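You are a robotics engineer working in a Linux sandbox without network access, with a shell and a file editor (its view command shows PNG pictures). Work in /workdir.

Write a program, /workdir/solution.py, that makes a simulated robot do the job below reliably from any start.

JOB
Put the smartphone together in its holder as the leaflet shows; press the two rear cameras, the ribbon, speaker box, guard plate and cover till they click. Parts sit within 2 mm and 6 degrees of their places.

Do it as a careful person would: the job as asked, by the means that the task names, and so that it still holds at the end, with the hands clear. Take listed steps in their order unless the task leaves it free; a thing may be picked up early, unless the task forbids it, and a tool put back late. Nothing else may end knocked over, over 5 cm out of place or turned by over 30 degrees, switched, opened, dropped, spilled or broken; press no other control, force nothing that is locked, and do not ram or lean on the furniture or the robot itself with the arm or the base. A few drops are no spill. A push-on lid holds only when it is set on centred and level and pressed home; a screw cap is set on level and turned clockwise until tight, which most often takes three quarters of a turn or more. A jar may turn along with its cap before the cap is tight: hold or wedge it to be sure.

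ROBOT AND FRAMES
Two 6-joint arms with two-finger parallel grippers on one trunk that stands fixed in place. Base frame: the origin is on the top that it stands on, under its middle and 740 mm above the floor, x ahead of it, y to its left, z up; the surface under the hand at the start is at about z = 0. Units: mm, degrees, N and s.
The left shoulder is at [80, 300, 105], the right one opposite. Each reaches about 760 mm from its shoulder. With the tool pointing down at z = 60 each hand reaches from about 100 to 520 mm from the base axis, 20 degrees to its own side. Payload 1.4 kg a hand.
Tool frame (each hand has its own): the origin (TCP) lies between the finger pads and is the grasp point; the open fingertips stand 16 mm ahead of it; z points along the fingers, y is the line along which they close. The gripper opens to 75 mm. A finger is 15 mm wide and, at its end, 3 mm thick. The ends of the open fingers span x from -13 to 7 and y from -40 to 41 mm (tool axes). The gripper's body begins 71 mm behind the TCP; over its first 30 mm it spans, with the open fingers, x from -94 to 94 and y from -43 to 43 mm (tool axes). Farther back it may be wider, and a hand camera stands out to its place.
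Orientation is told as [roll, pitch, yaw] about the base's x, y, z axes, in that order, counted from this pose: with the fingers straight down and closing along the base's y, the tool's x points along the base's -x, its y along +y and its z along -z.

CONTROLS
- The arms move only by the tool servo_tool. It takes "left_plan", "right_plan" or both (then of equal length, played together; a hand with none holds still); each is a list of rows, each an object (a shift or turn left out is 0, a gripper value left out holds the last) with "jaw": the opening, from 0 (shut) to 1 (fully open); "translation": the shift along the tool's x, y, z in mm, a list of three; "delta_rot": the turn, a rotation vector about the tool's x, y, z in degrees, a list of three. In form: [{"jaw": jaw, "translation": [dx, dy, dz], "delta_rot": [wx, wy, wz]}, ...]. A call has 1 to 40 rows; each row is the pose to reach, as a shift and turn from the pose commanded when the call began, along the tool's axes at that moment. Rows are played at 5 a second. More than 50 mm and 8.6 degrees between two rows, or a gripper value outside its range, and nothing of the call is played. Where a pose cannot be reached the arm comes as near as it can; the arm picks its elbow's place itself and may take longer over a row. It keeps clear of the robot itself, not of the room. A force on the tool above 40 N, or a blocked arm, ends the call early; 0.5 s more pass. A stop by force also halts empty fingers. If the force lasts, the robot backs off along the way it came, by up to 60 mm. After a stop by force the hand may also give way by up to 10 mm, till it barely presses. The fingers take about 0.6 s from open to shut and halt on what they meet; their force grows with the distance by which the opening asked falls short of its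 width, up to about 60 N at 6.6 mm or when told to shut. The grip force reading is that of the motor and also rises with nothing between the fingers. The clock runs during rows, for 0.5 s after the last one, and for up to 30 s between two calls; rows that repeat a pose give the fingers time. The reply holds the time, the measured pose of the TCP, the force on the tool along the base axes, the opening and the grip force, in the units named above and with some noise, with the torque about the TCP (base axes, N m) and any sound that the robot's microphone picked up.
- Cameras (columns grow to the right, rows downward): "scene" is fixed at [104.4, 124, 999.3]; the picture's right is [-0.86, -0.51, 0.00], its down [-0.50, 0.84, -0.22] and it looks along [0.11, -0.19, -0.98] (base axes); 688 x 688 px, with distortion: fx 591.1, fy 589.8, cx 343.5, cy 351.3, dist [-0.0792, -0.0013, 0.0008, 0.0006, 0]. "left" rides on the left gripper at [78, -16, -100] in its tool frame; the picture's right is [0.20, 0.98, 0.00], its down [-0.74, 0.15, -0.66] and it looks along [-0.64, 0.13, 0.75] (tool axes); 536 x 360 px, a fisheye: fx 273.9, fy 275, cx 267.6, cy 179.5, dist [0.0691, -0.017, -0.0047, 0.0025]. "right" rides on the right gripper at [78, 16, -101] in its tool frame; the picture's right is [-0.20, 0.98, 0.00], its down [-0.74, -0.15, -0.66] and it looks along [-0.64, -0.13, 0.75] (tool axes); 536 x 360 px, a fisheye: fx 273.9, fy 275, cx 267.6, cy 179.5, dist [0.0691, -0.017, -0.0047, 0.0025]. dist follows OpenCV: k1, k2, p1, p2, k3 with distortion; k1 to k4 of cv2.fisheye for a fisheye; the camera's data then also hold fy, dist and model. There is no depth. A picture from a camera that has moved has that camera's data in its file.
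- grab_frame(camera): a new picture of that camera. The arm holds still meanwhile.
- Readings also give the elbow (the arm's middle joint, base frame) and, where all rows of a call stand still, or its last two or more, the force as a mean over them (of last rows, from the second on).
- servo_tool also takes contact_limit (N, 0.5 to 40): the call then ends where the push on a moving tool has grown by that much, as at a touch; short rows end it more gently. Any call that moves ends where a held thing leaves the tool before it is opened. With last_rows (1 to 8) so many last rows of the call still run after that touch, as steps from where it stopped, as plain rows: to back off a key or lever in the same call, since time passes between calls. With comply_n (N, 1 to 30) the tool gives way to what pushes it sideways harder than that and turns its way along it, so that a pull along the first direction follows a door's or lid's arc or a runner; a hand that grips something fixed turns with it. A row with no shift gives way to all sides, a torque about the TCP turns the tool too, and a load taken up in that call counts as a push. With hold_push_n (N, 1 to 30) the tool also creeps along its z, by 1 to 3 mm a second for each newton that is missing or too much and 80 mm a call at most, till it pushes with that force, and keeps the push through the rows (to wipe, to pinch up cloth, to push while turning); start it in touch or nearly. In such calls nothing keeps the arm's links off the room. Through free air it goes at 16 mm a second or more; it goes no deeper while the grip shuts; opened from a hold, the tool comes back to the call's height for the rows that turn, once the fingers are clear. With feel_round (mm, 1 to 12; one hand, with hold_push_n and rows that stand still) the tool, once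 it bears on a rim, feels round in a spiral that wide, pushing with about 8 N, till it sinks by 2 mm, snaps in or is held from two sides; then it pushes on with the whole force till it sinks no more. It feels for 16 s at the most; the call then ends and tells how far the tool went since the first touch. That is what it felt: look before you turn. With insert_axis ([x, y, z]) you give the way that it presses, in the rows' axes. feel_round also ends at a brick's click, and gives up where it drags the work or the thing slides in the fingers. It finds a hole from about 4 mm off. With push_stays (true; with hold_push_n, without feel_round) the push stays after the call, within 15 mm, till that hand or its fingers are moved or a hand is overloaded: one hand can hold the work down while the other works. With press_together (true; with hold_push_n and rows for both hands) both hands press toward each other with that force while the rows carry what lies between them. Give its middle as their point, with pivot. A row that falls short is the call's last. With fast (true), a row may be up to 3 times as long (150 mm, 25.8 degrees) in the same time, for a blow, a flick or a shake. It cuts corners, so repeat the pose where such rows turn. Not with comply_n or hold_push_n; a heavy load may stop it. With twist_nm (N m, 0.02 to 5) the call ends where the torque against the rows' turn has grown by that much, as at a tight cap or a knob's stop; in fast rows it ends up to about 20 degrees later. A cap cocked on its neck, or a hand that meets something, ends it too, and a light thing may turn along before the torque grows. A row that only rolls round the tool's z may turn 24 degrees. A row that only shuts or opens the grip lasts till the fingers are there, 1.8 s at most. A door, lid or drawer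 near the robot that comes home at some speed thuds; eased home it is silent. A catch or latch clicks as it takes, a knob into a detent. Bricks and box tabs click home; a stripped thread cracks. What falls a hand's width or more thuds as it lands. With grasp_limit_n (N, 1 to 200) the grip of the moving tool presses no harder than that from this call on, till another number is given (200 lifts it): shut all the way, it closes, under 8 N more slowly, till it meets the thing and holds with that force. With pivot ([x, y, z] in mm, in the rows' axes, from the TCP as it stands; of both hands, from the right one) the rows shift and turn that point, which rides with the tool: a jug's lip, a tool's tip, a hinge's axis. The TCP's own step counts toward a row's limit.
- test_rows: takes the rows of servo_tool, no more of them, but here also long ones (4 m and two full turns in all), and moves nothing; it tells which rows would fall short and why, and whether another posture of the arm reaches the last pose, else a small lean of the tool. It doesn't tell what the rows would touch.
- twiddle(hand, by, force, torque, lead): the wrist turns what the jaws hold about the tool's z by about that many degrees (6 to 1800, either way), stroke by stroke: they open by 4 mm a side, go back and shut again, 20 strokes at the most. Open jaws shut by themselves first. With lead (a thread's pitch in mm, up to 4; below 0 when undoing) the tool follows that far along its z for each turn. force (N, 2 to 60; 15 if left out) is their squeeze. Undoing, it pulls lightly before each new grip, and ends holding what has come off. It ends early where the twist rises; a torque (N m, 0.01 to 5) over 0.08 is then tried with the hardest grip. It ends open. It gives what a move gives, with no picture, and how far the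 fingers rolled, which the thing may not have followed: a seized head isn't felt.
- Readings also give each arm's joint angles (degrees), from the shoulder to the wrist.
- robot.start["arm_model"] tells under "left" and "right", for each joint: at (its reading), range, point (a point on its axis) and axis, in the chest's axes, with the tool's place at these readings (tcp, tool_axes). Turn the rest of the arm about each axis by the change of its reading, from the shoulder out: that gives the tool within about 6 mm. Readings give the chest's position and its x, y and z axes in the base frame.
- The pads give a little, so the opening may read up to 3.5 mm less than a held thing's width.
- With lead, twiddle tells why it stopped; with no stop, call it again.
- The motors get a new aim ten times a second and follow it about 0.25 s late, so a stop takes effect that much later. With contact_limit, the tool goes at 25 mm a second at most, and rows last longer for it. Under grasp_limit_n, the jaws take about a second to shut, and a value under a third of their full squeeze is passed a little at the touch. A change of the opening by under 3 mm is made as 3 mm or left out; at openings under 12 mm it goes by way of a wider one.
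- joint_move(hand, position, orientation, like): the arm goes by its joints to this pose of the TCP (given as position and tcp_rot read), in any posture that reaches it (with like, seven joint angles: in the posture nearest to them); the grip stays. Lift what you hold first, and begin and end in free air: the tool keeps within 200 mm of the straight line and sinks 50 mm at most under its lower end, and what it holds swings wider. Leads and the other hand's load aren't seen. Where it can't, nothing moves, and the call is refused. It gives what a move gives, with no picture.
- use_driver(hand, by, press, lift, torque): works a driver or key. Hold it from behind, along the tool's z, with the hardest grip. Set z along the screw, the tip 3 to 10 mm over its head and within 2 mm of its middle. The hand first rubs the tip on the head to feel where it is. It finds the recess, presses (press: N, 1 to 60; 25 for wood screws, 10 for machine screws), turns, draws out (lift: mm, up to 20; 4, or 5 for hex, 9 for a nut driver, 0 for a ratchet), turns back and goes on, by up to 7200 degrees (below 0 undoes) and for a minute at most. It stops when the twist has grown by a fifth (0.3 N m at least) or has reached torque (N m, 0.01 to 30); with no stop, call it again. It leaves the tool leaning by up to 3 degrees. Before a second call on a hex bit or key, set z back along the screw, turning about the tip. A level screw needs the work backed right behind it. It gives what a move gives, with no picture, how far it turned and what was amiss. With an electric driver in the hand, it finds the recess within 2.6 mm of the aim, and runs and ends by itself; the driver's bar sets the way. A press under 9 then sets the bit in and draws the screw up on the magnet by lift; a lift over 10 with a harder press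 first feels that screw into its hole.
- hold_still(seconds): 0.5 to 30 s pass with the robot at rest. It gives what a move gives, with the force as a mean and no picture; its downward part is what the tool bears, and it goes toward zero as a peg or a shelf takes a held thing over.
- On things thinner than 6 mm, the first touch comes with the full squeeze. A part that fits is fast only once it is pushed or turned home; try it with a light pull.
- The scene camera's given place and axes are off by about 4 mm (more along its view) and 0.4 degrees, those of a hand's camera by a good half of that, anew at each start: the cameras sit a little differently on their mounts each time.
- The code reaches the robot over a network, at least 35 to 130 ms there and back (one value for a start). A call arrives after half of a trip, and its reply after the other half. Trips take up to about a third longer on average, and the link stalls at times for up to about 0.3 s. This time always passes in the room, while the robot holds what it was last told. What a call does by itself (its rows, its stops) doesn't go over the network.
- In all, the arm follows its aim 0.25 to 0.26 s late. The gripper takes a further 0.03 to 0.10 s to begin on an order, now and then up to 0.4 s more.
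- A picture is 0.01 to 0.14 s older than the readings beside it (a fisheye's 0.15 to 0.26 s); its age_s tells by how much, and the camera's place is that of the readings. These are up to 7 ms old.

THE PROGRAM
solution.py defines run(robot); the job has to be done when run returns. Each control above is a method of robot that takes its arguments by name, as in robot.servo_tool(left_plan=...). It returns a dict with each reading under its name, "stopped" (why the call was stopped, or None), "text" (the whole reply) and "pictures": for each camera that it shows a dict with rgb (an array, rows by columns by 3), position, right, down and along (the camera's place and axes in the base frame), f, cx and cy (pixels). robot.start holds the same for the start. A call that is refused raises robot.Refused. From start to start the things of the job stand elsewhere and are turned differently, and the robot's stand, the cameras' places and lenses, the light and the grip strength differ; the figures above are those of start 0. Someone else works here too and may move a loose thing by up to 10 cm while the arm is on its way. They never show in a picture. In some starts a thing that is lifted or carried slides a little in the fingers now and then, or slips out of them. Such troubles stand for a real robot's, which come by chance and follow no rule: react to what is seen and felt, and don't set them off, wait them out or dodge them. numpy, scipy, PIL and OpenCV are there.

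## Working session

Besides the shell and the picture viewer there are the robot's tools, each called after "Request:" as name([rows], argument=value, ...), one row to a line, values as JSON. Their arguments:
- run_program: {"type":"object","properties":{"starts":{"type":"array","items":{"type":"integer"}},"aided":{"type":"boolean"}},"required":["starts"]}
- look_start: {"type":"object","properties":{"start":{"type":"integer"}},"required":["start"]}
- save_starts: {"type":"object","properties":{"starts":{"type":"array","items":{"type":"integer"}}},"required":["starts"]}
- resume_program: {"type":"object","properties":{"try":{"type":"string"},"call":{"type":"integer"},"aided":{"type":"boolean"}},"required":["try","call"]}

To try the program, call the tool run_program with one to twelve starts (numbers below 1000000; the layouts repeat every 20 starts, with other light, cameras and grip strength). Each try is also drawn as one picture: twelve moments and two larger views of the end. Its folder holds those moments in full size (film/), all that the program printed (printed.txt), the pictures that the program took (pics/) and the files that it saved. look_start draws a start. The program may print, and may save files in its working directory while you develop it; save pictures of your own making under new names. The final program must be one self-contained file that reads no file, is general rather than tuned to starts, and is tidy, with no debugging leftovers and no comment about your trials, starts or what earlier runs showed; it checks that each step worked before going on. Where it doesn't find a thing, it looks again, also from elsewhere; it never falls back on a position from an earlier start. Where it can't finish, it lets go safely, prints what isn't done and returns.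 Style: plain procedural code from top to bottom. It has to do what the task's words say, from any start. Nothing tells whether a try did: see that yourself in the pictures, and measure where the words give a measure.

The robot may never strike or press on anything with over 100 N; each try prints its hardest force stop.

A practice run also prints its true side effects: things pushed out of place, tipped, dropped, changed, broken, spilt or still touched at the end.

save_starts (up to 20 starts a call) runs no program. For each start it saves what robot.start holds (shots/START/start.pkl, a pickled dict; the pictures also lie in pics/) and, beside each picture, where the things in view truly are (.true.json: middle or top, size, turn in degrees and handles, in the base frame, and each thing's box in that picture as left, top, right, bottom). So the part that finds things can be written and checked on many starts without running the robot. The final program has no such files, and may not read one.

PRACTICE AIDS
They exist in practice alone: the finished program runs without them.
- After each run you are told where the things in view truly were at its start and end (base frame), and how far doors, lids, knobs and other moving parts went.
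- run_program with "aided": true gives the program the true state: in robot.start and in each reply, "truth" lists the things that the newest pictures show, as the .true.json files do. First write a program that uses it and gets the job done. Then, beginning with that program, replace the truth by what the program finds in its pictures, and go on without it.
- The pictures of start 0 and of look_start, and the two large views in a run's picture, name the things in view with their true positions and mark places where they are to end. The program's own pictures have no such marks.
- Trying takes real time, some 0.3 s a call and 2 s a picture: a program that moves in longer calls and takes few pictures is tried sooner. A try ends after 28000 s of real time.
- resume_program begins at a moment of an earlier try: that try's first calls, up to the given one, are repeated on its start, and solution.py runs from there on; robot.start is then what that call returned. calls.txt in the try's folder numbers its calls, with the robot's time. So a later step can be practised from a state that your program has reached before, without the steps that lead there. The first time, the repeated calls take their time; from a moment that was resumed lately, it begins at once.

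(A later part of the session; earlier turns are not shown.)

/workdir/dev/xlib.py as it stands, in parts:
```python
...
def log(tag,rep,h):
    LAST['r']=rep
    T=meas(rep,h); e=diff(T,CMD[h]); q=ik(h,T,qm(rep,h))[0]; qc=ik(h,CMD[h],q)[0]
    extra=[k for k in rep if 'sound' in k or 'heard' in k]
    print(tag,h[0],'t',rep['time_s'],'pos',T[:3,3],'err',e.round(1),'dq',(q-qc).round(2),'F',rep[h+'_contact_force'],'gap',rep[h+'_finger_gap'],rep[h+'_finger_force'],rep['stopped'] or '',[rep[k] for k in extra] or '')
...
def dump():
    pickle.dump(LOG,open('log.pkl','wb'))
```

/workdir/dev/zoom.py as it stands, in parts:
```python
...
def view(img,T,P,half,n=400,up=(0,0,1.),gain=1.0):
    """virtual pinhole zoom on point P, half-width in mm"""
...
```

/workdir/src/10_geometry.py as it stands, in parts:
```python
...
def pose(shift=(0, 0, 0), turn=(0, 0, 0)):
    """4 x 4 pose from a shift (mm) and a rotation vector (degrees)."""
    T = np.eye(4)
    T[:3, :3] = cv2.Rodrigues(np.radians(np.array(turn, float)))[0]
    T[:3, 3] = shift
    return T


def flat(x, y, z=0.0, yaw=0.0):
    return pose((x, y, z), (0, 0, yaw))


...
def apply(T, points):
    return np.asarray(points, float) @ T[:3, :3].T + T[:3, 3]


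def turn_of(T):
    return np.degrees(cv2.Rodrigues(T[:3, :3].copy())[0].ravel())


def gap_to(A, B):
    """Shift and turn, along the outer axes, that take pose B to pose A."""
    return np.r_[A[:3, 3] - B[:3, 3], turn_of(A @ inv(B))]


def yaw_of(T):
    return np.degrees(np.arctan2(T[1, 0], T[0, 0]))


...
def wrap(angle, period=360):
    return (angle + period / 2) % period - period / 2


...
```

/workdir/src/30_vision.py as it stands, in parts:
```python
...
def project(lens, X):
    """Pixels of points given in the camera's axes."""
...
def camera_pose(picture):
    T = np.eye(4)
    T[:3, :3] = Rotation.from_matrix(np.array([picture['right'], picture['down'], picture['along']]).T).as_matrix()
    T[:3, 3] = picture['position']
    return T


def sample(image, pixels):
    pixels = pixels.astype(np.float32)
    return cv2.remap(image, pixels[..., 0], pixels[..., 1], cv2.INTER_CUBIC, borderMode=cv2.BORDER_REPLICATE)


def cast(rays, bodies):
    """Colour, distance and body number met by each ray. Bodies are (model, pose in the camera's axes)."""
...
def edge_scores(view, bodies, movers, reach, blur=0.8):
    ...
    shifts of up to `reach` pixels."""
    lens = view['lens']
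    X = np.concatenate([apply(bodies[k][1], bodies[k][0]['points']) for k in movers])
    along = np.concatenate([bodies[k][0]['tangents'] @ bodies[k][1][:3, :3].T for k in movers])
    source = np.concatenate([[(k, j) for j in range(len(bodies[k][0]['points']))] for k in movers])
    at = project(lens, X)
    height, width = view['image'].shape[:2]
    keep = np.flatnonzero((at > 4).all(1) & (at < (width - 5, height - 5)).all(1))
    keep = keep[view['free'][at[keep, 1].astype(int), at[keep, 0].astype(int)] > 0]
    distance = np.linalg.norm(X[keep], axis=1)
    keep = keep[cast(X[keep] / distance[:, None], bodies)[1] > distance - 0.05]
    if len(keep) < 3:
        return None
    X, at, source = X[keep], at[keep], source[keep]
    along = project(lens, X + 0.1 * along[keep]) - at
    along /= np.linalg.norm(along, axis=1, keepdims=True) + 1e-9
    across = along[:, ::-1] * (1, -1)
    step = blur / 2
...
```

```bash
cd /workdir; ls runs/004_start11/pics | head -8; cat runs/004_start11/pics/$(ls runs/004_start11/pics | sed -n 7p); echo; cat >> dev/lib.py <<'E'
def load_pic(f):
    import json
    p=json.load(open(f[:-4]+'.json')); p['rgb']=cv2.imread(f)[...,::-1].copy(); return p
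E
cat > /tmp/a.py <<'E'
import sys; sys.path.insert(0,'/workdir/dev')
from lib import *
M0={'left':pose((78.18,-16.16,-100.92),(-34.33,-27.98,74.69))}
def hand(M,g): return [(FINGERS[s],inv(M)@pose((0,s*g/2,0))) for s in (-1,1)]+[(PALM,inv(M))]
fs=sorted(glob.glob('runs/004_start11/pics/*left.png')); H=flat(293,-40,0,-90); M=pose((0.9,1.1,-4.3))@M0['left']; ref=None
for i,f in enumerate(fs):
    p=load_pic(f); C=camera_pose(p)
    if abs(C[1,3])>100: continue
    v=dict(lens=p,image=p['rgb'].astype(np.float32),free=np.ones((360,536),np.uint8))
    T=C@inv(M0['left']); C=T@M
    b=[(SHAPES['holder'],inv(C)@H),(SHAPES['frame'],inv(C)@H)]+hand(M,75)
    b,sh=fit(v,b,[0,1],np.array([8,8,8,3,3,3]),20 if ref is None else 6,pivot=inv(M))
    H=C@b[0][1]; Tt=flat(293,-40,0,-90)@inv(b[0][1])@inv(M)
    if ref is None: ref=(T,Tt); print('first',gap_to(Tt,T))
    print(i,round(sh,2),'read',gap_to(T,ref[0]),'true-read',gap_to(Tt,ref[1])-gap_to(T,ref[0]))
E
python /tmp/a.py
```

```text
000_left.json
000_left.png
000_right.json
000_right.png
000_scene.json
000_scene.png
009_left.json
009_left.png
{"position": [217.5, -15.5, 161.8], "right": [-0.1906, 0.9816, -0.0124], "down": [0.7399, 0.1519, 0.6554], "along": [0.6452, 0.1158, -0.7552], "f": 273.9, "cx": 267.6, "cy": 179.5, "fy": 275.0, "dist": [0.0691, -0.017, -0.0047, 0.0025], "model": "fisheye", "age_s": 0.18}
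first [ 1.35  1.83 -1.99  0.32 -0.36 -0.91]
1 0.92 read [0. 0. 0. 0. 0. 0.] true-read [0. 0. 0. 0. 0. 0.]
2 0.92 read [-3.43 -2.61  0.21  0.03 -0.   -0.7 ] true-read [-0.17 -0.34 -0.35 -0.02 -0.03  0.  ]
3 0.92 read [-1.69 -1.54  0.03  0.03 -0.02 -0.35] true-read [-1.78 -1.51 -0.21 -0.02  0.01 -0.34]
4 0.92 read [ 0.93  0.31 -0.25  0.04 -0.03  0.11] true-read [-2.01 -1.59 -0.   -0.03  0.04 -0.37]
5 0.91 read [ 5.35  3.66 -0.22  0.03 -0.05  0.95] true-read [-2.01 -1.53 -0.11 -0.01  0.07 -0.36]
6 0.92 read [ 8.42  6.2  -0.45  0.09 -0.02  1.56] true-read [-1.86 -1.5   0.04 -0.06  0.02 -0.38]
7 0.92 read [ 4.7   3.05 -0.38  0.06 -0.01  0.84] true-read [-0.11 -0.04 -0.11 -0.01  0.01 -0.02]
8 0.9 read [ 4.17  3.69 -5.04  0.59  0.51  0.84] true-read [-0.08 -0.36 -0.2  -0.02 -0.01 -0.04]
9 0.92 read [ 4.02  3.42 -8.02  0.86  0.77  0.81] true-read [-0.11  0.   -0.02 -0.02  0.02 -0.03]
10 0.91 read [ 3.83  3.68 -8.06  0.96  0.82  0.8 ] true-read [-0.02 -0.34 -0.28 -0.07 -0.01 -0.02]
11 0.91 read [ 4.04  3.53 -7.8   0.88  0.76  0.8 ] true-read [-0.3  -0.31 -0.54 -0.    0.02 -0.04]
12 0.91 read [ 4.05  3.22 -7.36  0.83  0.65  0.77] true-read [-0.36 -0.1  -0.83  0.03  0.14 -0.03]
13 0.91 read [ 4.33  3.   -5.61  0.6   0.49  0.77] true-read [-0.52 -0.14 -1.12  0.08  0.11 -0.03]
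14 0.91 read [ 4.26  2.88 -5.69  0.61  0.48  0.74] true-read [-0.44 -0.21 -0.68  0.01  0.04 -0.04]
15 0.92 read [ 4.01  3.09 -6.01  0.69  0.51  0.72] true-read [-0.36 -0.4  -0.43 -0.04  0.04 -0.03]
16 0.91 read [ 0.61  6.32 -9.61  1.39  1.18  0.7 ] true-read [-0.15 -0.39 -0.48 -0.06  0.04 -0.02]
17 0.92 read [ 0.62  6.13 -9.42  1.34  1.17  0.71] true-read [-0.23 -0.26 -0.68 -0.01  0.01 -0.04]
18 0.91 read [ 2.55  4.24 -7.29  0.96  0.77  0.7 ] true-read [-0.42 -0.35 -0.73  0.01  0.04 -0.03]
19 0.9 read [ 5.66  1.2  -3.52  0.29  0.14  0.72] true-read [-0.44 -0.64 -0.79 -0.03  0.04 -0.05]
20 0.9 read [ 7.58 -1.15 -1.61 -0.19 -0.32  0.72] true-read [-0.56 -0.27 -0.52  0.05  0.09 -0.07]
21 0.9 read [ 6.51 -0.39 -2.19 -0.02 -0.16  0.69] true-read [ 0.06 -0.64 -0.4  -0.02  0.02 -0.04]
22 0.92 read [ 2.09  4.35 -3.15  1.07  0.91  0.7 ] true-read [ 0.09 -0.82 -0.56 -0.06 -0.08 -0.06]
23 0.91 read [-2.91  9.75 -2.11  2.34  2.09  0.66] true-read [ 0.41 -1.33 -0.66 -0.19 -0.14 -0.04]
24 0.91 read [-1.93  8.69 -2.51  2.13  1.88  0.67] true-read [-0.49 -0.41 -0.38 -0.01  0.03 -0.07]
25 0.92 read [ 3.64  2.16 -3.84  0.65  0.45  0.67] true-read [-0.38  0.   -0.38  0.04  0.09 -0.05]
26 0.91 read [ 8.83 -3.14 -4.81 -0.62 -0.68  0.69] true-read [-0.8   0.2  -0.41  0.09  0.1  -0.08]
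27 0.92 read [13.75 -8.54 -5.41 -1.96 -1.95  0.7 ] true-read [-0.41 -0.09 -0.61  0.09  0.06 -0.1 ]
28 0.91 read [ 5.65 -0.   -4.48  0.11 -0.06  0.66] true-read [ 0.23 -0.79 -0.58 -0.12 -0.02 -0.07]
29 0.92 read [ 8.89  3.03 -5.26  1.02 -1.13  0.68] true-read [-0.57 -0.84 -0.51  0.    0.11 -0.08]
30 0.91 read [12.92  7.   -6.57  2.28 -2.33  0.75] true-read [-1.27 -1.16 -0.19 -0.07  0.15 -0.14]
31 0.91 read [11.52  6.12 -6.4   2.14 -2.14  0.65] true-read [-0.03 -0.23 -0.46  0.07 -0.   -0.06]
32 0.91 read [ 6.57  2.78 -6.3   0.91 -0.48  0.64] true-read [-0.19 -0.19 -0.53  0.08 -0.05 -0.05]
33 0.9 read [ 2.41 -1.05 -5.14 -0.38  0.92  0.61] true-read [ 0.09  0.08 -0.77  0.14 -0.13 -0.04]
34 0.91 read [-1.55 -4.47 -4.18 -1.48  2.13  0.58] true-read [ 0.33  0.14 -0.73  0.09 -0.08 -0.03]
35 0.92 read [ 3.6   0.64 -5.43  0.15  0.41  0.64] true-read [-0.49 -0.78 -0.76 -0.09  0.08 -0.09]
36 0.91 read [ 3.35 -0.59 -5.63  0.17  0.43  1.85] true-read [-0.1  -0.41 -0.53 -0.06 -0.01 -0.09]
37 0.92 read [ 3.67 -1.9  -5.41  0.15  0.41  3.79] true-read [-0.39 -0.5  -0.8  -0.08  0.07 -0.15]
38 0.92 read [ 3.74 -1.12 -5.64  0.17  0.43  3.16] true-read [-0.55 -0.93 -0.58 -0.05  0.07  0.04]
39 0.91 read [ 3.54  0.03 -5.6   0.17  0.4   1.35] true-read [-0.45 -0.71 -0.62 -0.02  0.05  0.06]
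40 0.9 read [ 3.7   1.83 -5.6   0.23  0.41 -0.49] true-read [-0.63 -1.03 -0.66 -0.07  0.04  0.04]
41 0.91 read [ 3.88  3.49 -5.84  0.19  0.35 -2.3 ] true-read [-0.8  -1.18 -0.43 -0.01  0.09 -0.06]
42 0.91 read [ 3.73  1.25 -5.69  0.23  0.4   0.25] true-read [-0.75 -0.68 -0.57 -0.07  0.07 -0.28]
```

```bash
cd /workdir; python - <<'E'
import re,numpy as np
np.set_printoptions(suppress=True,linewidth=220,precision=2)
rows={}
for l in open('runs/004_start11/printed.txt'):
    m=re.match(r'j(\d) (\S+) l.*dq \[(.*?)\] F \[(.*?)\]',l)
    if m: j=int(m[1]); rows.setdefault(j,[]).append((float(m[2]),float(m[2])+float(m[3].split()[j])))
for j,r in rows.items(): r=np.array(r); print(j,'cmd',r[:,0]); print('  q  ',r[:,1])
for l in open('runs/005_start11/printed.txt'):
    m=re.match(r'(app\w) l.*err \[(.*?)\] dq \[(.*?)\]',l)
    if m: print(m[1],m[3])
E
```

```text
0 cmd [ 0.25  0.5   0.75  1.    1.25  1.5   1.25  1.    0.75  0.5   0.25  0.   -0.25 -0.5  -0.75 -1.   -1.25 -1.5  -1.   -0.5   0.  ]
  q   [ 0.12  0.24  0.42  0.7   0.9   1.11  1.11  0.86  0.81  0.74  0.59  0.36  0.1  -0.09 -0.5  -0.7  -0.89 -1.11 -0.95 -0.78 -0.37]
1 cmd [ 0.3  0.6  0.9  1.2  1.5  1.8  1.5  1.2  0.9  0.6  0.3  0.  -0.3 -0.6 -0.9 -1.2 -1.5 -1.8 -1.2 -0.6  0. ]
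  q   [-0.95 -0.65 -0.23 -0.23 -0.04  0.22  0.22  0.26  0.29  0.25  0.25  0.21  0.24  0.19  0.15  0.09 -0.13 -0.12 -0.21 -0.17 -0.18]
2 cmd [ 0.3  0.6  0.9  1.2  1.5  1.8  1.5  1.2  0.9  0.6  0.3  0.  -0.3 -0.6 -0.9 -1.2 -1.5 -1.8 -1.2 -0.6  0. ]
  q   [ 0.21  0.28  0.25  0.86  0.93  1.23  1.13  1.16  1.24  1.04  1.13  0.65  0.56 -0.28 -0.37 -0.34 -1.02 -0.85 -0.94 -0.89 -0.83]
3 cmd [ 0.6  1.2  1.8  2.4  3.   3.6  3.   2.4  1.8  1.2  0.6  0.  -0.6 -1.2 -1.8 -2.4 -3.  -3.6 -2.4 -1.2  0. ]
  q   [ 0.24  0.97  1.22  2.47  2.45  2.82  2.97  2.7   2.63  1.96  1.06  0.57 -0.35 -0.83 -1.18 -1.96 -2.3  -3.03 -3.05 -2.   -0.32]
4 cmd [ 0.6  1.2  1.8  2.4  3.   3.6  3.   2.4  1.8  1.2  0.6  0.  -0.6 -1.2 -1.8 -2.4 -3.  -3.6 -2.4 -1.2  0. ]
  q   [ 0.23  0.65  1.15  1.78  2.49  2.91  2.84  2.7   2.7   1.85  1.21  0.57  0.08 -0.49 -1.27 -1.83 -2.4  -2.97 -2.82 -1.69 -0.63]
5 cmd [ 0.6  1.2  1.8  2.4  3.   3.6  3.   2.4  1.8  1.2  0.6  0.  -0.6 -1.2 -1.8 -2.4 -3.  -3.6 -2.4 -1.2  0. ]
  q   [-0.15  0.49  1.09  1.75  2.35  3.02  3.02  2.98  2.38  1.77  1.15  0.61 -0.03 -0.61 -1.24 -1.84 -2.39 -3.06 -3.02 -2.11 -0.58]
appA -0.34 -1.12  1.22 -0.49 -0.73 -0.45
appA -0.31 -1.17  0.72 -0.42 -0.53 -0.59
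appA -0.16 -1.1   0.6  -0.17 -0.41 -0.51
appA -0.18 -0.99  0.49 -0.18 -0.5  -0.53
appA -0.21 -1.28  0.91 -0.53 -0.39 -0.37
appA -0.11 -1.23  0.93 -0.44 -0.63 -0.33
appA -0.41 -1.45  1.16 -0.64 -0.46 -0.55
appB -0.29 -1.19  1.12 -0.54 -0.39 -0.45
appB -0.34 -1.38  1.28 -0.43 -0.56 -0.87
appB -0.46 -1.17  0.78 -0.29 -0.59 -0.73
appB -0.21 -1.2   1.21 -0.52 -0.5  -0.41
appB -0.22 -0.95  0.37 -0.1  -0.28 -0.5 
appB -0.27 -1.57  1.51 -0.97 -0.62 -0.44
appB -0.37 -1.21  1.09 -0.67 -0.57 -0.52
appC -0.36 -1.33  1.18 -0.63 -0.76 -0.5 
appC -0.29 -1.46  1.22 -0.7  -0.49 -0.55
appC -0.44 -1.44  1.26 -0.78 -0.55 -0.64
appC -0.34 -1.43  1.26 -0.78 -0.66 -0.46
appC -0.33 -1.42  1.49 -0.8  -0.53 -0.56
appC -0.23 -1.6   1.55 -0.84 -0.54 -0.36
appC -0.35 -1.37  1.19 -0.42 -0.63 -0.43
```

```bash
cd /workdir; python - <<'E'
s=open('src/30_vision.py').read()
s=s.replace("""    keep = keep[view['free'][at[keep, 1].astype(int), at[keep, 0].astype(int)] > 0]\n""","")
s=s.rstrip('\n')+'''


# ---------------------------------------------------------------- searching a picture


def tints(image, valid, width):
    """Hue, saturation and local brightness, each as a difference from the surroundings."""
    logs = np.log(np.maximum(image, 0) + 20).astype(np.float32)
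    planes = np.dstack([logs[..., 0] - logs[..., 1], logs[..., 2] - logs[..., 1], logs[..., 1] / 2]) * valid[..., None]
    weight = cv2.GaussianBlur(valid.astype(np.float32), (0, 0), width) + 1e-4
    return ((planes - cv2.GaussianBlur(planes, (0, 0), width) / weight[..., None]) * valid[..., None]).astype(np.float32)


def ground_grid(half, step):
    x, y = np.meshgrid(*(np.arange(-int(h / step), int(h / step) + 1) * step for h in half))
    return np.dstack([x, y, np.zeros_like(x)])


def search(view, bodies, area, half, ground=WOOD):
    """Where the bodies, posed about their common origin, are seen within `half` (x, y) of the pose `area` and on
    its plane, in any heading. Returns up to three (score, pose), the best first."""
    size = abs(np.concatenate([apply(T, body['points']) for body, T in bodies])).max(0)
    step = max(0.6, np.sqrt(size[0] * size[1]) / 20)
    grid = ground_grid(size[:2] + 5 * step, step / 3)
    rays = grid - (0, 0, 3000)
    colours, _, owner = cast(rays / np.linalg.norm(rays, axis=2, keepdims=True), [(b, pose((0, 0, -3000)) @ T) for b, T in bodies])
    colours[owner < 0] = ground
    colours = cv2.GaussianBlur(colours, (0, 0), 2.5)
    reach = int(np.hypot(*size[:2]) / step) + 6
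    points = ground_grid(np.array(half) + reach * step, step)
    X = apply(inv(view['camera']) @ area, points + (0, 0, size[2] * 0.7))
    at = project(view['lens'], X)
    height, width = view['image'].shape[:2]
    valid = (at > 1).all(2) & (at < (width - 2, height - 2)).all(2) & (X[..., 2] > 0.4 * np.linalg.norm(X, axis=2))
    valid &= sample(view['free'], at) > 0.5
    image = tints(cv2.GaussianBlur(sample(cv2.GaussianBlur(view['image'], (0, 0), 0.8), at), (0, 0), 0.6), valid, 5)
    energy = (image ** 2).sum(2)
    found = []
    for yaw in range(-180, 180, 6):
        spots = apply(flat(0, 0, 0, -yaw), ground_grid([(reach + 0.5) * step] * 2, step))[..., :2] * 3 / step
        inside = (abs(spots) < np.array(grid.shape[1::-1]) // 2).all(2)
        pattern = tints(sample(colours, spots + np.array(grid.shape[1::-1]) // 2), inside, 5)
        own = (pattern ** 2).sum()
        local = np.maximum(cv2.matchTemplate(energy, inside.astype(np.float32), cv2.TM_CCORR), 0)
        score = cv2.matchTemplate(image, pattern, cv2.TM_CCORR) / np.sqrt(own * (local + 0.1 * own))
        row, column = np.unravel_index(score.argmax(), score.shape)
        found.append((score.max(), area @ flat(*points[row + reach, column + reach], yaw)))
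    best = []
    for score, T in sorted(found, key=lambda f: -f[0]):
        if all(np.linalg.norm(gap_to(T, other)[:3]) > min(size[:2]) or abs(wrap(yaw_of(T) - yaw_of(other))) > 30 for _, other in best):
            best.append((score, T))
    return best[:3]


'''
open('src/30_vision.py','w').write(s)
E
cat > /tmp/a.py <<'E'
import sys; sys.path.insert(0,'/workdir/dev')
from lib import *
G={'holder':[(SHAPES['holder'],np.eye(4)),(SHAPES['frame'],np.eye(4))],'rear cover':[(SHAPES['rear cover'],np.eye(4))]}
for r in ('small rest','large rest'): G[r]=[(SHAPES[r],np.eye(4))]+[(SHAPES[n],flat(*p)) for n,(rr,*p) in ON_REST.items() if rr==r]
out={}
for n in range(20):
    s=pickle.load(open(f'/workdir/shots/{n}/start.pkl','rb')); p=s['pictures']['scene']
    v=dict(lens=p,image=p['rgb'].astype(np.float32),free=np.ones(p['rgb'].shape[:2],np.float32),camera=camera_pose(p)); t=time.time(); line=''
    for k,b in G.items():
        r=search(v,b,flat(300,-100),(250,550)); out[n,k]=r[0][1]
        line+=f" | {k[:5]} {r[0][0]:.2f} ({r[0][1][0,3]:4.0f},{r[0][1][1,3]:4.0f},{yaw_of(r[0][1]):4.0f}) {r[1][0]:.2f} {r[2][0]:.2f}"
    print(f'{n:2d}',line,round(time.time()-t,1))
pickle.dump(out,open('dev/layouts.pkl','wb'))
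E
python /tmp/a.py
```

```text
 0  | holde 0.88 ( 295, -46, -90) 0.87 0.31 | rear  0.78 ( 436,-105,  96) 0.66 0.37 | small 0.77 ( 305, 172, -90) 0.64 0.27 | large 0.71 ( 325,-322, -90) 0.43 0.25 2.4
 1  | holde 0.88 ( 300, -36, -90) 0.87 0.32 | rear  0.80 ( 468, -67, 102) 0.66 0.44 | small 0.79 ( 320, 206, -90) 0.66 0.35 | large 0.74 ( 315,-293, -90) 0.44 0.26 2.4
 2  | holde 0.40 ( 300,  63, -90) 0.40 0.26 | rear  0.27 ( 413,  41, -84) 0.25 0.25 | small 0.59 ( 280, 315,-108) 0.55 0.30 | large 0.52 ( 285,-199, -90) 0.39 0.37 2.5
 3  | holde 0.79 ( 282,-141, -90) 0.78 0.30 | rear  0.76 ( 411,-168,  84) 0.62 0.35 | small 0.82 ( 216, 103, -60) 0.68 0.33 | large 0.63 ( 265,-416,-102) 0.49 0.46 2.3
 4  | holde 0.86 ( 305,  59, -90) 0.85 0.32 | rear  0.73 ( 461, -15,-174) 0.61 0.44 | small 0.73 ( 320, 291, -84) 0.63 0.46 | large 0.81 ( 280,-204, -72) 0.46 0.42 2.4
 5  | holde 0.58 ( 246,-291, -90) 0.57 0.33 | rear  0.65 ( 388,-253, -24) 0.60 0.39 | small 0.81 ( 275, -26,-108) 0.67 0.34 | large 0.82 ( 186,-515,-108) 0.45 0.28 2.5
 6  | holde 0.87 ( 295,-141, -90) 0.87 0.32 | rear  0.78 ( 142,-173, -78) 0.66 0.45 | small 0.79 ( 251,  93, -72) 0.66 0.37 | large 0.60 ( 260,-382,-108) 0.49 0.46 2.4
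 7  | holde 0.67 ( 286,-150,  90) 0.67 0.30 | rear  0.50 ( 418,-133,-138) 0.49 0.33 | small 0.53 ( 344,  73,-102) 0.47 0.36 | large 0.53 ( 270,-406,-102) 0.32 0.29 2.5
 8  | holde 0.85 ( 291,-245, -90) 0.84 0.30 | rear  0.71 ( 416,-261, -90) 0.59 0.36 | small 0.80 ( 231,   9, -90) 0.67 0.33 | large 0.66 ( 260,-471, -90) 0.47 0.29 2.6
 9  | holde 0.88 ( 295, -41, -90) 0.87 0.31 | rear  0.80 ( 443, -85, -84) 0.66 0.41 | small 0.77 ( 305, 197, -78) 0.64 0.33 | large 0.67 ( 315,-298, -90) 0.46 0.44 2.5
10  | holde 0.52 ( 291,-241, -90) 0.52 0.34 | rear  0.68 ( 423,-216, 156) 0.60 0.41 | small 0.81 ( 241, -11, -66) 0.68 0.38 | large 0.73 ( 251,-486,-120) 0.48 0.45 2.5
11  | holde 0.87 ( 295, -36, -90) 0.87 0.32 | rear  0.80 ( 441, -22, -96) 0.67 0.38 | small 0.78 ( 310, 226, -90) 0.65 0.41 | large 0.75 ( 349,-293,-108) 0.47 0.45 2.5
12  | holde 0.70 ( 305, -91, -90) 0.70 0.31 | rear  0.39 ( 446, -87,-144) 0.36 0.36 | small 0.36 ( 359, 142,  -6) 0.33 0.31 | large 0.47 ( 310,-377, -72) 0.27 0.26 2.5
13  | holde 0.58 ( 236,-291, -90) 0.58 0.33 | rear  0.54 ( 370,-268, -96) 0.44 0.36 | small 0.83 ( 236, -31, -66) 0.68 0.44 | large 0.81 ( 162,-535,-120) 0.50 0.46 2.4
14  | holde 0.89 ( 300, -91, -90) 0.89 0.31 | rear  0.81 ( 466, -30, -78) 0.67 0.44 | small 0.81 ( 246, 177, -84) 0.69 0.34 | large 0.50 ( 251, 177, -84) 0.47 0.42 2.4
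15  | holde 0.62 ( 291, -36, -90) 0.62 0.28 | rear  0.45 ( 423,  43,-180) 0.42 0.35 | small 0.62 ( 369, 231, -84) 0.55 0.31 | large 0.43 ( 340,-313,-114) 0.40 0.36 2.4
16  | holde 0.89 ( 295, -36, -90) 0.88 0.31 | rear  0.82 ( 448, -65, -78) 0.67 0.44 | small 0.69 ( 340, 231, -66) 0.57 0.36 | large 0.69 ( 359,-268, -84) 0.42 0.39 2.5
17  | holde 0.90 ( 286, -41, -90) 0.90 0.32 | rear  0.82 ( 453, -27,-102) 0.67 0.44 | small 0.77 ( 295, 206,-114) 0.65 0.32 | large 0.67 ( 315,-288, -66) 0.47 0.45 2.4
18  | holde 0.88 ( 295,  50, -90) 0.87 0.31 | rear  0.77 ( 152,  78, 132) 0.65 0.45 | small 0.76 ( 260, 281, -78) 0.64 0.27 | large 0.79 ( 251,-194, -84) 0.42 0.28 2.4
19  | holde 0.64 ( 286,-236, -90) 0.64 0.31 | rear  0.59 ( 443,-233, -90) 0.51 0.37 | small 0.79 ( 201,  24, -60) 0.66 0.34 | large 0.58 ( 325,-461, -78) 0.48 0.45 2.3
```

```bash
cd /workdir; cat > src/40_arms.py <<'E'
# ---------------------------------------------------------------- arms

DOWN = np.diag([-1.0, 1.0, -1.0, 1.0])
FULL_GAP = 75.0
FRICTION = np.array([0.33, 1.44, 1.3, 0.7, 0.58, 0.52])  # degrees by which each joint trails its aim


def tool_pose(reply, side):
    T = pose(reply[side + '_position'])
    T[:3, :3] = Rotation.from_euler('xyz', reply[side + '_tcp_rot'], degrees=True).as_matrix()
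    return T @ DOWN


def make_arm(robot, side, things):
    spec, chest = robot.start['arm_model'][side], np.array(robot.start['chest position'])
    joints = [k for k, axis in enumerate(spec['axis']) if any(axis)]
    axes, tool = np.array(spec['axis'])[joints], pose(chest + spec['tcp'])
    tool[:3, :3] = Rotation.from_matrix(np.array(spec['tool_axes']).T).as_matrix()
    arm = {'robot': robot, 'side': side, 'things': things, 'sees': {}, 'tool': tool,
           'axes': axes / np.linalg.norm(axes, axis=1, keepdims=True), 'points': np.array(spec['point'])[joints] + chest,
           'zero': np.array(spec['at'])[joints], 'limits': np.array(spec['range'])[joints]}
    arm['joints'] = arm['zero']
    note(arm, robot.start)
    arm['aim'], arm['trail'] = arm['joints'], FRICTION * 0
    arm['mount'] = inv(arm['pose']) @ camera_pose(robot.start['pictures'][side])
    return arm


def forward(arm, q):
    """The tool's pose at the joint angles q, and the fingertips' shift and turn per degree of each joint."""
    T, axes, points = np.eye(4), [], []
    for axis, point, angle in zip(arm['axes'], arm['points'], q - arm['zero']):
        axes.append(T[:3, :3] @ axis)
        points.append(apply(T, point))
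        step = pose(turn=axis * angle)
        step[:3, 3] = point - step[:3, :3] @ point
        T = T @ step
    T = T @ arm['tool']
    return T, np.c_[np.radians(np.cross(axes, apply(T, (0, 0, TIP)) - points)), axes].T


def inverse(arm, goal, q=None):
    """Joint angles that put the tool at `goal`, or None. Without a first guess q the roll is the nearest to its middle."""
    fresh = q is None
    if fresh:
        q = arm['limits'].mean(1)
        away = goal[:2, 3] - arm['points'][0, :2]
        heading = np.degrees(np.arctan2(away[1], away[0]))
        q[[0, 1, 2, 3, 5]] = heading * arm['axes'][0, 2], 35, 90, 55, wrap(heading - yaw_of(goal @ DOWN)) * np.sign(-arm['axes'][0, 2])
    tip = pose((0, 0, TIP))
    for _ in range(25):
        T, J = forward(arm, q)
        miss = gap_to(goal @ tip, T @ tip)
        if abs(miss).max() < 0.002:
            return q
        step = np.linalg.solve(J.T @ J + 1e-4 * np.eye(6), J.T @ miss)
        q = q + step * min(1, 20 / abs(step).max())
    return None


def leeway(arm, q):
    """Degrees that the joints keep from their limits."""
    return -np.inf if q is None else min((q - arm['limits'][:, 0]).min(), (arm['limits'][:, 1] - q).min())


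def note(arm, reply):
    side = arm['side']
    arm['pose'], arm['gap'] = tool_pose(reply, side), reply[side + '_finger_gap']
    arm['force'] = np.array(reply.get(side + '_mean force', reply[side + '_contact_force']))
    q = inverse(arm, arm['pose'], arm['joints'])
    arm['joints'] = np.delete(reply[side + '_joint angles'], 2) if q is None else q


def play(arm, aims, gap=None, **options):
    """Send the arm through a list of joint aims, a row each, and return the replies' text."""
    text = ''
    for first in range(0, len(aims), 40):
        start, rows = forward(arm, arm['aim'])[0], []
        for q in aims[first:first + 40]:
            step = inv(start) @ forward(arm, q)[0]
            rows.append({'translation': step[:3, 3].tolist(), 'delta_rot': turn_of(step).tolist()})
            if gap is not None:
                rows[-1]['jaw'] = float(np.clip(gap / FULL_GAP, 0, 1))
        reply = arm['robot'].servo_tool(**{arm['side'] + '_plan': rows}, **options)
        note(arm, reply)
        text += reply['text']
        if reply['stopped']:
            arm['aim'] = arm['joints']
            break
        arm['aim'] = q
    return text


def steps(arm, start, end, stride=40.0):
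    """Joint aims from `start` to `end`, with the fingertips' height changing evenly and no row too long."""
    heights = [forward(arm, q)[0][2, 3] for q in (start, end)]
    count = 1
    while True:
        aims, poses = [], [forward(arm, start)[0]]
        for t in np.arange(1, count + 1) / count:
            q = start + (end - start) * t
            T = forward(arm, q)[0]
            T[2, 3] = np.interp(t, (0, 1), heights)
            level = inverse(arm, T, q)
            aims.append(level if leeway(arm, level) > 1 else q)
            poses.append(forward(arm, aims[-1])[0])
        gaps = np.array([gap_to(a, b) for a, b in zip(poses, poses[1:])])
        excess = max(np.linalg.norm(gaps[:, :3], axis=1).max() / stride, np.linalg.norm(gaps[:, 3:], axis=1).max() / 8)
        if excess <= 1:
            return aims
        count = max(count + 1, int(np.ceil(count * excess)))


def chain(arm, stops, stride=40.0):
    return [q for a, b in zip([arm['aim']] + stops, stops) for q in steps(arm, a, b, stride)]


E
cat > /tmp/a.py <<'E'
import sys; sys.path.insert(0,'/workdir/dev')
from lib import *
import types
Lay=pickle.load(open('dev/layouts.pkl','rb'))
Lay[2,'rear cover']=flat(394,46,0,-79); Lay[7,'holder']=flat(286,-150,0,-90); Lay[7,'rear cover']=flat(427,-131,0,39); Lay[12,'small rest']=flat(350,170,0,-95); Lay[12,'rear cover']=flat(432,-79,0,34); Lay[14,'large rest']=flat(359,-331,0,-98)
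pickle.dump(Lay,open('dev/layouts.pkl','wb'))
SE={'coin motor':(58.1,24.5),'selfie camera':(-64.8,8.5),'ear speaker':(-64.8,-6.8),'socket board':(58,-7.2),'motherboard':(-43.2,0),'small camera':(-47.5,23.2),'large camera':(-62.3,23.2),'pouch battery':(9.4,0),'link ribbon':(8.4,-20),'guard plate':(-54,-8),'speaker box':(58,9.5),'finger reader':(-50,0),'rear cover':(0,0)}
rb=types.SimpleNamespace(start=pickle.load(open('shots/11/start.pkl','rb'))); A={s:make_arm(rb,s,{}) for s in ('left','right')}
t=time.time()
print('   ',' '.join(f'{k[:8]:8s}' for k in SE))
for n in range(20):
    line=''
    for k,(x,y) in SE.items():
        src=Lay[n,k] if k=='rear cover' else Lay[n,ON_REST[k][0]]@flat(*ON_REST[k][1:]); dst=Lay[n,'holder']@flat(x,y,11); c=''
        for s,a in A.items():
            for yaw,ch in ((0,'T'),(90,'R'),(180,'B'),(-90,'F')):
                ok=all(leeway(a,inverse(a,T@flat(0,0,z,yaw)@DOWN))>5 for T in (src,dst) for z in (15,50))
                c+=(ch if s=='left' else ch.lower()) if ok else '.'
        line+=' '+c
    print(f'{n:2d} ',line)
print(time.time()-t)
E
python /tmp/a.py
```

```text
    coin mot selfie c ear spea socket b motherbo small ca large ca pouch ba link rib guard pl speaker  finger r rear cov
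 0   .....r.. TR...... TR...... .....rb. TR...... TR...... TR...... .....rb. .....r.. TR...... .....r.. TR...... ........
 1   .....r.. TR...... TR...... .....rb. TR...... TR...... TR...... .....rb. .....rb. TR...... .....r.. TR...... ........
 2   .....rb. .R...... .R...... .....rb. .R...... .R...... .R...... .....rb. .....rb. .R...... .....rb. .R...... TR......
 3   .....r.. .R...rb. TR...... .....r.. ........ .....rb. .....rb. .....r.. .....r.. .R...... .....r.. .R...rb. ........
 4   .....r.. TR...... .R...... .....rb. .R...... TR...... .R...... .....rb. .....rb. TR...... .....r.. TR...... ........
 5   ....tr.. .....rb. .....rb. ....tr.. .....rb. .....rb. .....rb. ....tr.. .....r.. .....rb. ....tr.. .....rb. .....r..
 6   .....r.. .R...rb. .R...... .....rb. ........ .....rb. .....rb. .....rb. .....r.. .R...... .....r.. .....rb. .....rb.
 7   .....r.. ........ .R...... .....r.. ........ .....rb. ........ .....r.. .....r.. ........ .....r.. .....rb. ........
 8   ....tr.. .....rb. .....rb. ....tr.. .....rb. .....rb. .....rb. .....r.. .....r.. .....rb. ....tr.. .....rb. .....rb.
 9   .....r.. TR...... TR...... .....rb. TR...... TR...... TR...... .....rb. .....rb. TR...... .....r.. TR...... .....rb.
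10   .....r.. .....rb. .....rb. .....r.. .....rb. .....rb. .....rb. .....r.. .....r.. .....rb. .....r.. .....rb. ......b.
11   .....rb. TR...... TR...... .....rb. TR...... TR...... TR...... .....rb. .....rb. TR...... .....rb. TR...... ........
12   .....r.. TR...... TR...... .....r.. TR...... TR...... TR...... .....r.. .....r.. TR...... .....r.. TR...... ........
13   ....tr.. .....rb. .....rb. ....tr.. .....rb. .....rb. .....rb. ....tr.. .....r.. .....rb. ....tr.. .....rb. .....rb.
14   .....r.. TR...... TR...... .....rb. TR...... TR...r.. TR...... .....rb. .....rb. TR...... .....r.. TR...... ........
15   .....rb. TR...... TR...... .....rb. TR...... TR...... TR...... .....rb. .....rb. TR...... .....rb. TR...... .R......
16   .....r.. TR...... TR...... .....rb. TR...... TR...... TR...... .....rb. .....rb. TR...... .....r.. TR...... ......b.
17   .....r.. .R...... .R...... .....r.. .R...... TR...... .R...... .....r.. .....r.. TR...... .....r.. TR...... ........
18   .....rb. TR...... TR...... .....rb. TR...... TR...... TR...... .....rb. .....rb. TR...... .....rb. TR...... .R......
19   .....r.. .....rb. .....rb. .....r.. .....rb. .....rb. .....rb. .....r.. .....r.. .....rb. .....r.. .....rb. .....rb.
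7.425682783126831
```

```bash
cd /workdir; cat > /tmp/a.py <<'E'
import sys; sys.path.insert(0,'/workdir/dev')
from lib import *
import types
Lay=pickle.load(open('dev/layouts.pkl','rb'))
SE={'coin motor':(58.1,24.5),'selfie camera':(-64.8,8.5),'ear speaker':(-64.8,-6.8),'socket board':(58,-7.2),'motherboard':(-43.2,0),'small camera':(-47.5,23.2),'large camera':(-62.3,23.2),'pouch battery':(9.4,0),'link ribbon':(8.4,-20),'guard plate':(-54,-8),'speaker box':(58,9.5),'finger reader':(-50,0),'rear cover':(0,0)}
rb=types.SimpleNamespace(start=pickle.load(open('shots/11/start.pkl','rb'))); A={s:make_arm(rb,s,{}) for s in ('left','right')}
a=A['right']; 
for yaw in (0,45,90,-45,-84): print(yaw,inverse(a,flat(436,-105,20,yaw)@DOWN))
for r in (400,430,460,470,480): print(r,[inverse(a,flat(60+r,-300,z,0)@DOWN) for z in (27,50)])
print('   ',' '.join(f'{k[:8]:8s}' for k in SE))
for n in range(20):
    line=''
    for k,(x,y) in SE.items():
        src=Lay[n,k] if k=='rear cover' else Lay[n,ON_REST[k][0]]@flat(*ON_REST[k][1:]); dst=Lay[n,'holder']@flat(x,y,11); c=''
        for s,a in A.items():
            for yaw in (0,90,180,-90):
                ch='.'
                for tilt in (0,10,20,30):
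                    if any(all(leeway(a,inverse(a,T@flat(o,0,z,yaw)@pose(turn=(0,-tilt,0))@DOWN@pose((0,0,-15))))>4 for T in (src,dst) for z in (14,)) for o in ((0,-35,35) if k=='rear cover' else (0,))): ch=str(tilt//10); break
                c+=ch if not(k=='rear cover' and yaw%180) else '.'
        line+=' '+c
    print(f'{n:2d} ',line)
E
time python /tmp/a.py
```

```text
0 [24.89 46.7  62.97 70.33 90.   24.88]
45 [ 29.03  47.46  61.61  70.92  90.   -15.98]
90 [ 32.43  42.01  71.12  66.87  90.   -57.58]
-45 [21.92 40.33 73.97 65.7  90.   66.91]
-84 [  21.66   33.53   85.16   61.31   90.   -254.34]
400 [array([-0.01, 41.35, 70.64, 68.01, 90.  , -0.02]), array([-0.01, 40.73, 66.43, 72.84, 90.  , -0.02])]
430 [array([-0.01, 49.89, 55.68, 74.43, 90.  , -0.02]), array([-0.01, 50.01, 50.24, 79.75, 90.  , -0.02])]
460 [array([-0.01, 63.07, 30.98, 85.95, 90.  , -0.02]), None]
470 [None, None]
480 [None, None]
    coin mot selfie c ear spea socket b motherbo small ca large ca pouch ba link rib guard pl speaker  finger r rear cov
 0   .....0.. 00...32. 00....3. .....00. 00...... 00...01. 00....2. .....00. .....0.. 00...32. .....0.. 00...11. ........
 1   .....0.. 00....3. 00...... .....00. 00...... 00...21. 00....3. .....00. .....00. 00....3. .....0.. 00...22. ........
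 2   .....00. .0...... .0...... 12...00. .0...... .0...... .0...... 3....00. 23...00. .0...... 3....00. .0....3. 0.....0.
 3   .....0.. 00...00. 00...00. .....0.. 10...22. 1....00. 0....00. .....0.. .....0.. 00...10. .....0.. 00...00. ........
 4   .....0.. 00...... .0...... 2....00. .0...... 00....3. .0...... 2....00. 2....00. 00...... 3....0.. 00...... ......1.
 5   ....00.. 3....00. 3....00. ....00.. 3....00. 3....00. 3....00. ....00.. .....0.. 3....00. ....00.. 3....00. ....0...
 6   .....0.. 00...00. 00...11. .....00. 10...22. 11...00. 10...00. .....00. .....0.. 00...10. .....0.. 10...00. 1.....0.
 7   .....0.. 00...01. 00...22. .....0.. 10...32. 11...00. 10...01. .....0.. .....0.. 00...11. .....0.. 10...00. ........
 8   ....00.. 23...00. 23...00. ....00.. 3....00. 3....00. 2....00. .....0.. .....0.. 23...00. ....00.. 2....00. ......0.
 9   .....0.. 00...33. 00...... .....00. 00...... 00...11. 00...32. .....00. .....00. 00...3.. .....0.. 00...11. 2.....0.
10   .....0.. 23...00. 23...00. .....0.. 3....00. 3....00. 2....00. .....0.. .....0.. 23...00. .....0.. 2....00. ......0.
11   .....00. 00....3. 00...... .....00. 00...... 00...32. 00....3. .....00. .....00. 00....3. .....00. 00...32. 1.....0.
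12   .....0.. 00....2. 00...... .....0.. 00...... 00...11. 00....3. .....0.. .....0.. 00...33. .....0.. 00...11. ........
13   ....00.. 3....00. 3....00. ....00.. 3....00. 3....00. 3....00. ....00.. .....0.. 3....00. ....00.. 3....00. ......0.
14   .....0.. 00...22. 00....3. .....00. 00....3. 00...00. 00...32. .....00. .....00. 00...22. .....0.. 00...01. 1.....0.
15   .....00. 00...... 00...... .....00. 00...... 00...32. 00...... .....00. .....00. 00...... .....00. 00....3. ......1.
16   .....0.. 00...... 00...... .....00. 00...... 00...22. 00...33. .....00. .....00. 00...... .....0.. 00...33. 1.....0.
17   .....0.. .0....3. .0...... 3....0.. .0...... 00....2. .0...... .....0.. .....0.. 00....2. .....0.. 00....1. 1.....0.
18   .....00. 00...... 00...... 11...00. 00...... 00....2. 00...... 23...00. 2....00. 00...... 3....00. 00....3. ........
19   .....0.. 2....00. 2....00. .....0.. 2....00. 3....00. 2....00. .....0.. .....0.. 23...00. .....0.. 2....00. ......0.
real	0m23.378s
user	0m23.375s
sys	0m0.071s
```

```bash
cd /workdir; python - <<'E'
s=open('src/40_arms.py').read()
old=s[s.index("    fresh = q is None"):s.index("    tip = pose((0, 0, TIP))")]
new='''    if q is None:
        away = goal[:2, 3] - arm['points'][0, :2]
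        heading, sense = np.degrees(np.arctan2(away[1], away[0])), arm['axes'][0, 2]
        q = np.array([heading * sense, 35, 90, 55, 90, wrap(heading - yaw_of(goal @ DOWN)) * sense])
'''
s=s.replace(old,new).replace("            return q\n        step","            return np.r_[q[:5], wrap(q[5])]\n        step").replace(" Without a first guess q the roll is the nearest to its middle.","")
open('src/40_arms.py','w').write(s)
E
sed -i '/^for yaw in (0,45/d; /^for r in (400/d' /tmp/a.py; python /tmp/a.py
```

```text
    coin mot selfie c ear spea socket b motherbo small ca large ca pouch ba link rib guard pl speaker  finger r rear cov
 0   .....00. 00...32. 00....3. .....00. 00...... 00...01. 00....2. .....00. .....00. 00...32. .....00. 00...11. ......0.
 1   .....00. 00....3. 00...... .....00. 00...... 00...21. 00....3. .....00. .....00. 00....3. .....00. 00...22. ......0.
 2   .....00. 00...... .0...... 12...00. 00...... 00...... .0...... 3....00. 23...00. 00...... 3....00. 00....3. 0.....0.
 3   ....000. 00...00. 00...00. ....000. 10...22. 10...00. 00...00. .....00. .....00. 00.0.10. ....000. 00...00. ....0.0.
 4   .....00. 00...... 00...... 2....00. 00...... 00....3. 00...... 2....00. 2....00. 00...... 3....00. 00...... ......1.
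 5   ....00.. 3....00. 3....00. ....00.. 3....00. 3....00. 3....00. ....000. ....00.. 3....00. ....00.. 3....00. ....0...
 6   ....000. 00...00. 00...11. ....000. 10...22. 11...00. 10...00. .....00. .....00. 00...10. ....000. 10...00. 1...0.0.
 7   ....000. 00...01. 00...22. ....000. 10...32. 11...00. 10...01. ....000. .....00. 00...11. ....000. 10...00. ....0...
 8   ....00.. 23...00. 23...00. ....00.. 3....00. 3....00. 2....00. ....000. ....00.. 23...00. ....00.. 2....00. ....0.0.
 9   .....00. 00...33. 00...... .....00. 00...... 00...11. 00...32. .....00. .....00. 00...3.. .....00. 00...11. 2.....0.
10   ....000. 23...00. 23...00. ....000. 3....00. 3....00. 23...00. ....000. ....000. 23..000. ....000. 2...000. ......0.
11   .....00. 00....3. 00...... .....00. 00...... 00...32. 00....3. .....00. .....00. 00....3. .....00. 00...32. 1.....0.
12   ....00.. 00....2. 00...... .....00. 00...... 00...11. 00....3. .....00. .....0.. 00...33. ....00.. 00...11. ........
13   ....00.. 3....00. 3....00. ....000. 3....00. 3....00. 3....00. ....000. ....00.. 3...000. ....00.. 3...000. ....0.0.
14   ....000. 00...22. 00....3. .....00. 00....3. 00...00. 00...32. .....00. .....00. 00...22. ....000. 00...01. 1.....0.
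15   .....00. 00...... 00...... .....00. 00...... 00...32. 00...... .....00. .....00. 00...... .....00. 00....3. ......1.
16   .....00. 00...... 00...... .....00. 00...... 00...22. 00...33. .....00. .....00. 00...... .....00. 00...33. 1.....0.
17   .....00. 00....3. 00...... 3....00. 00...... 00....2. 00...... .....00. .....00. 00....2. .....00. 00....1. 1.....0.
18   .....00. 00...... 00...... 11...00. 00...... 00....2. 00...... 23...00. 2....00. 00...... 3....00. 00....3. ......0.
19   ....00.. 23...00. 22...00. ....00.. 2....00. 3....00. 2....00. ....00.. ....00.. 23..000. ....00.. 23..000. ....0.0.
```

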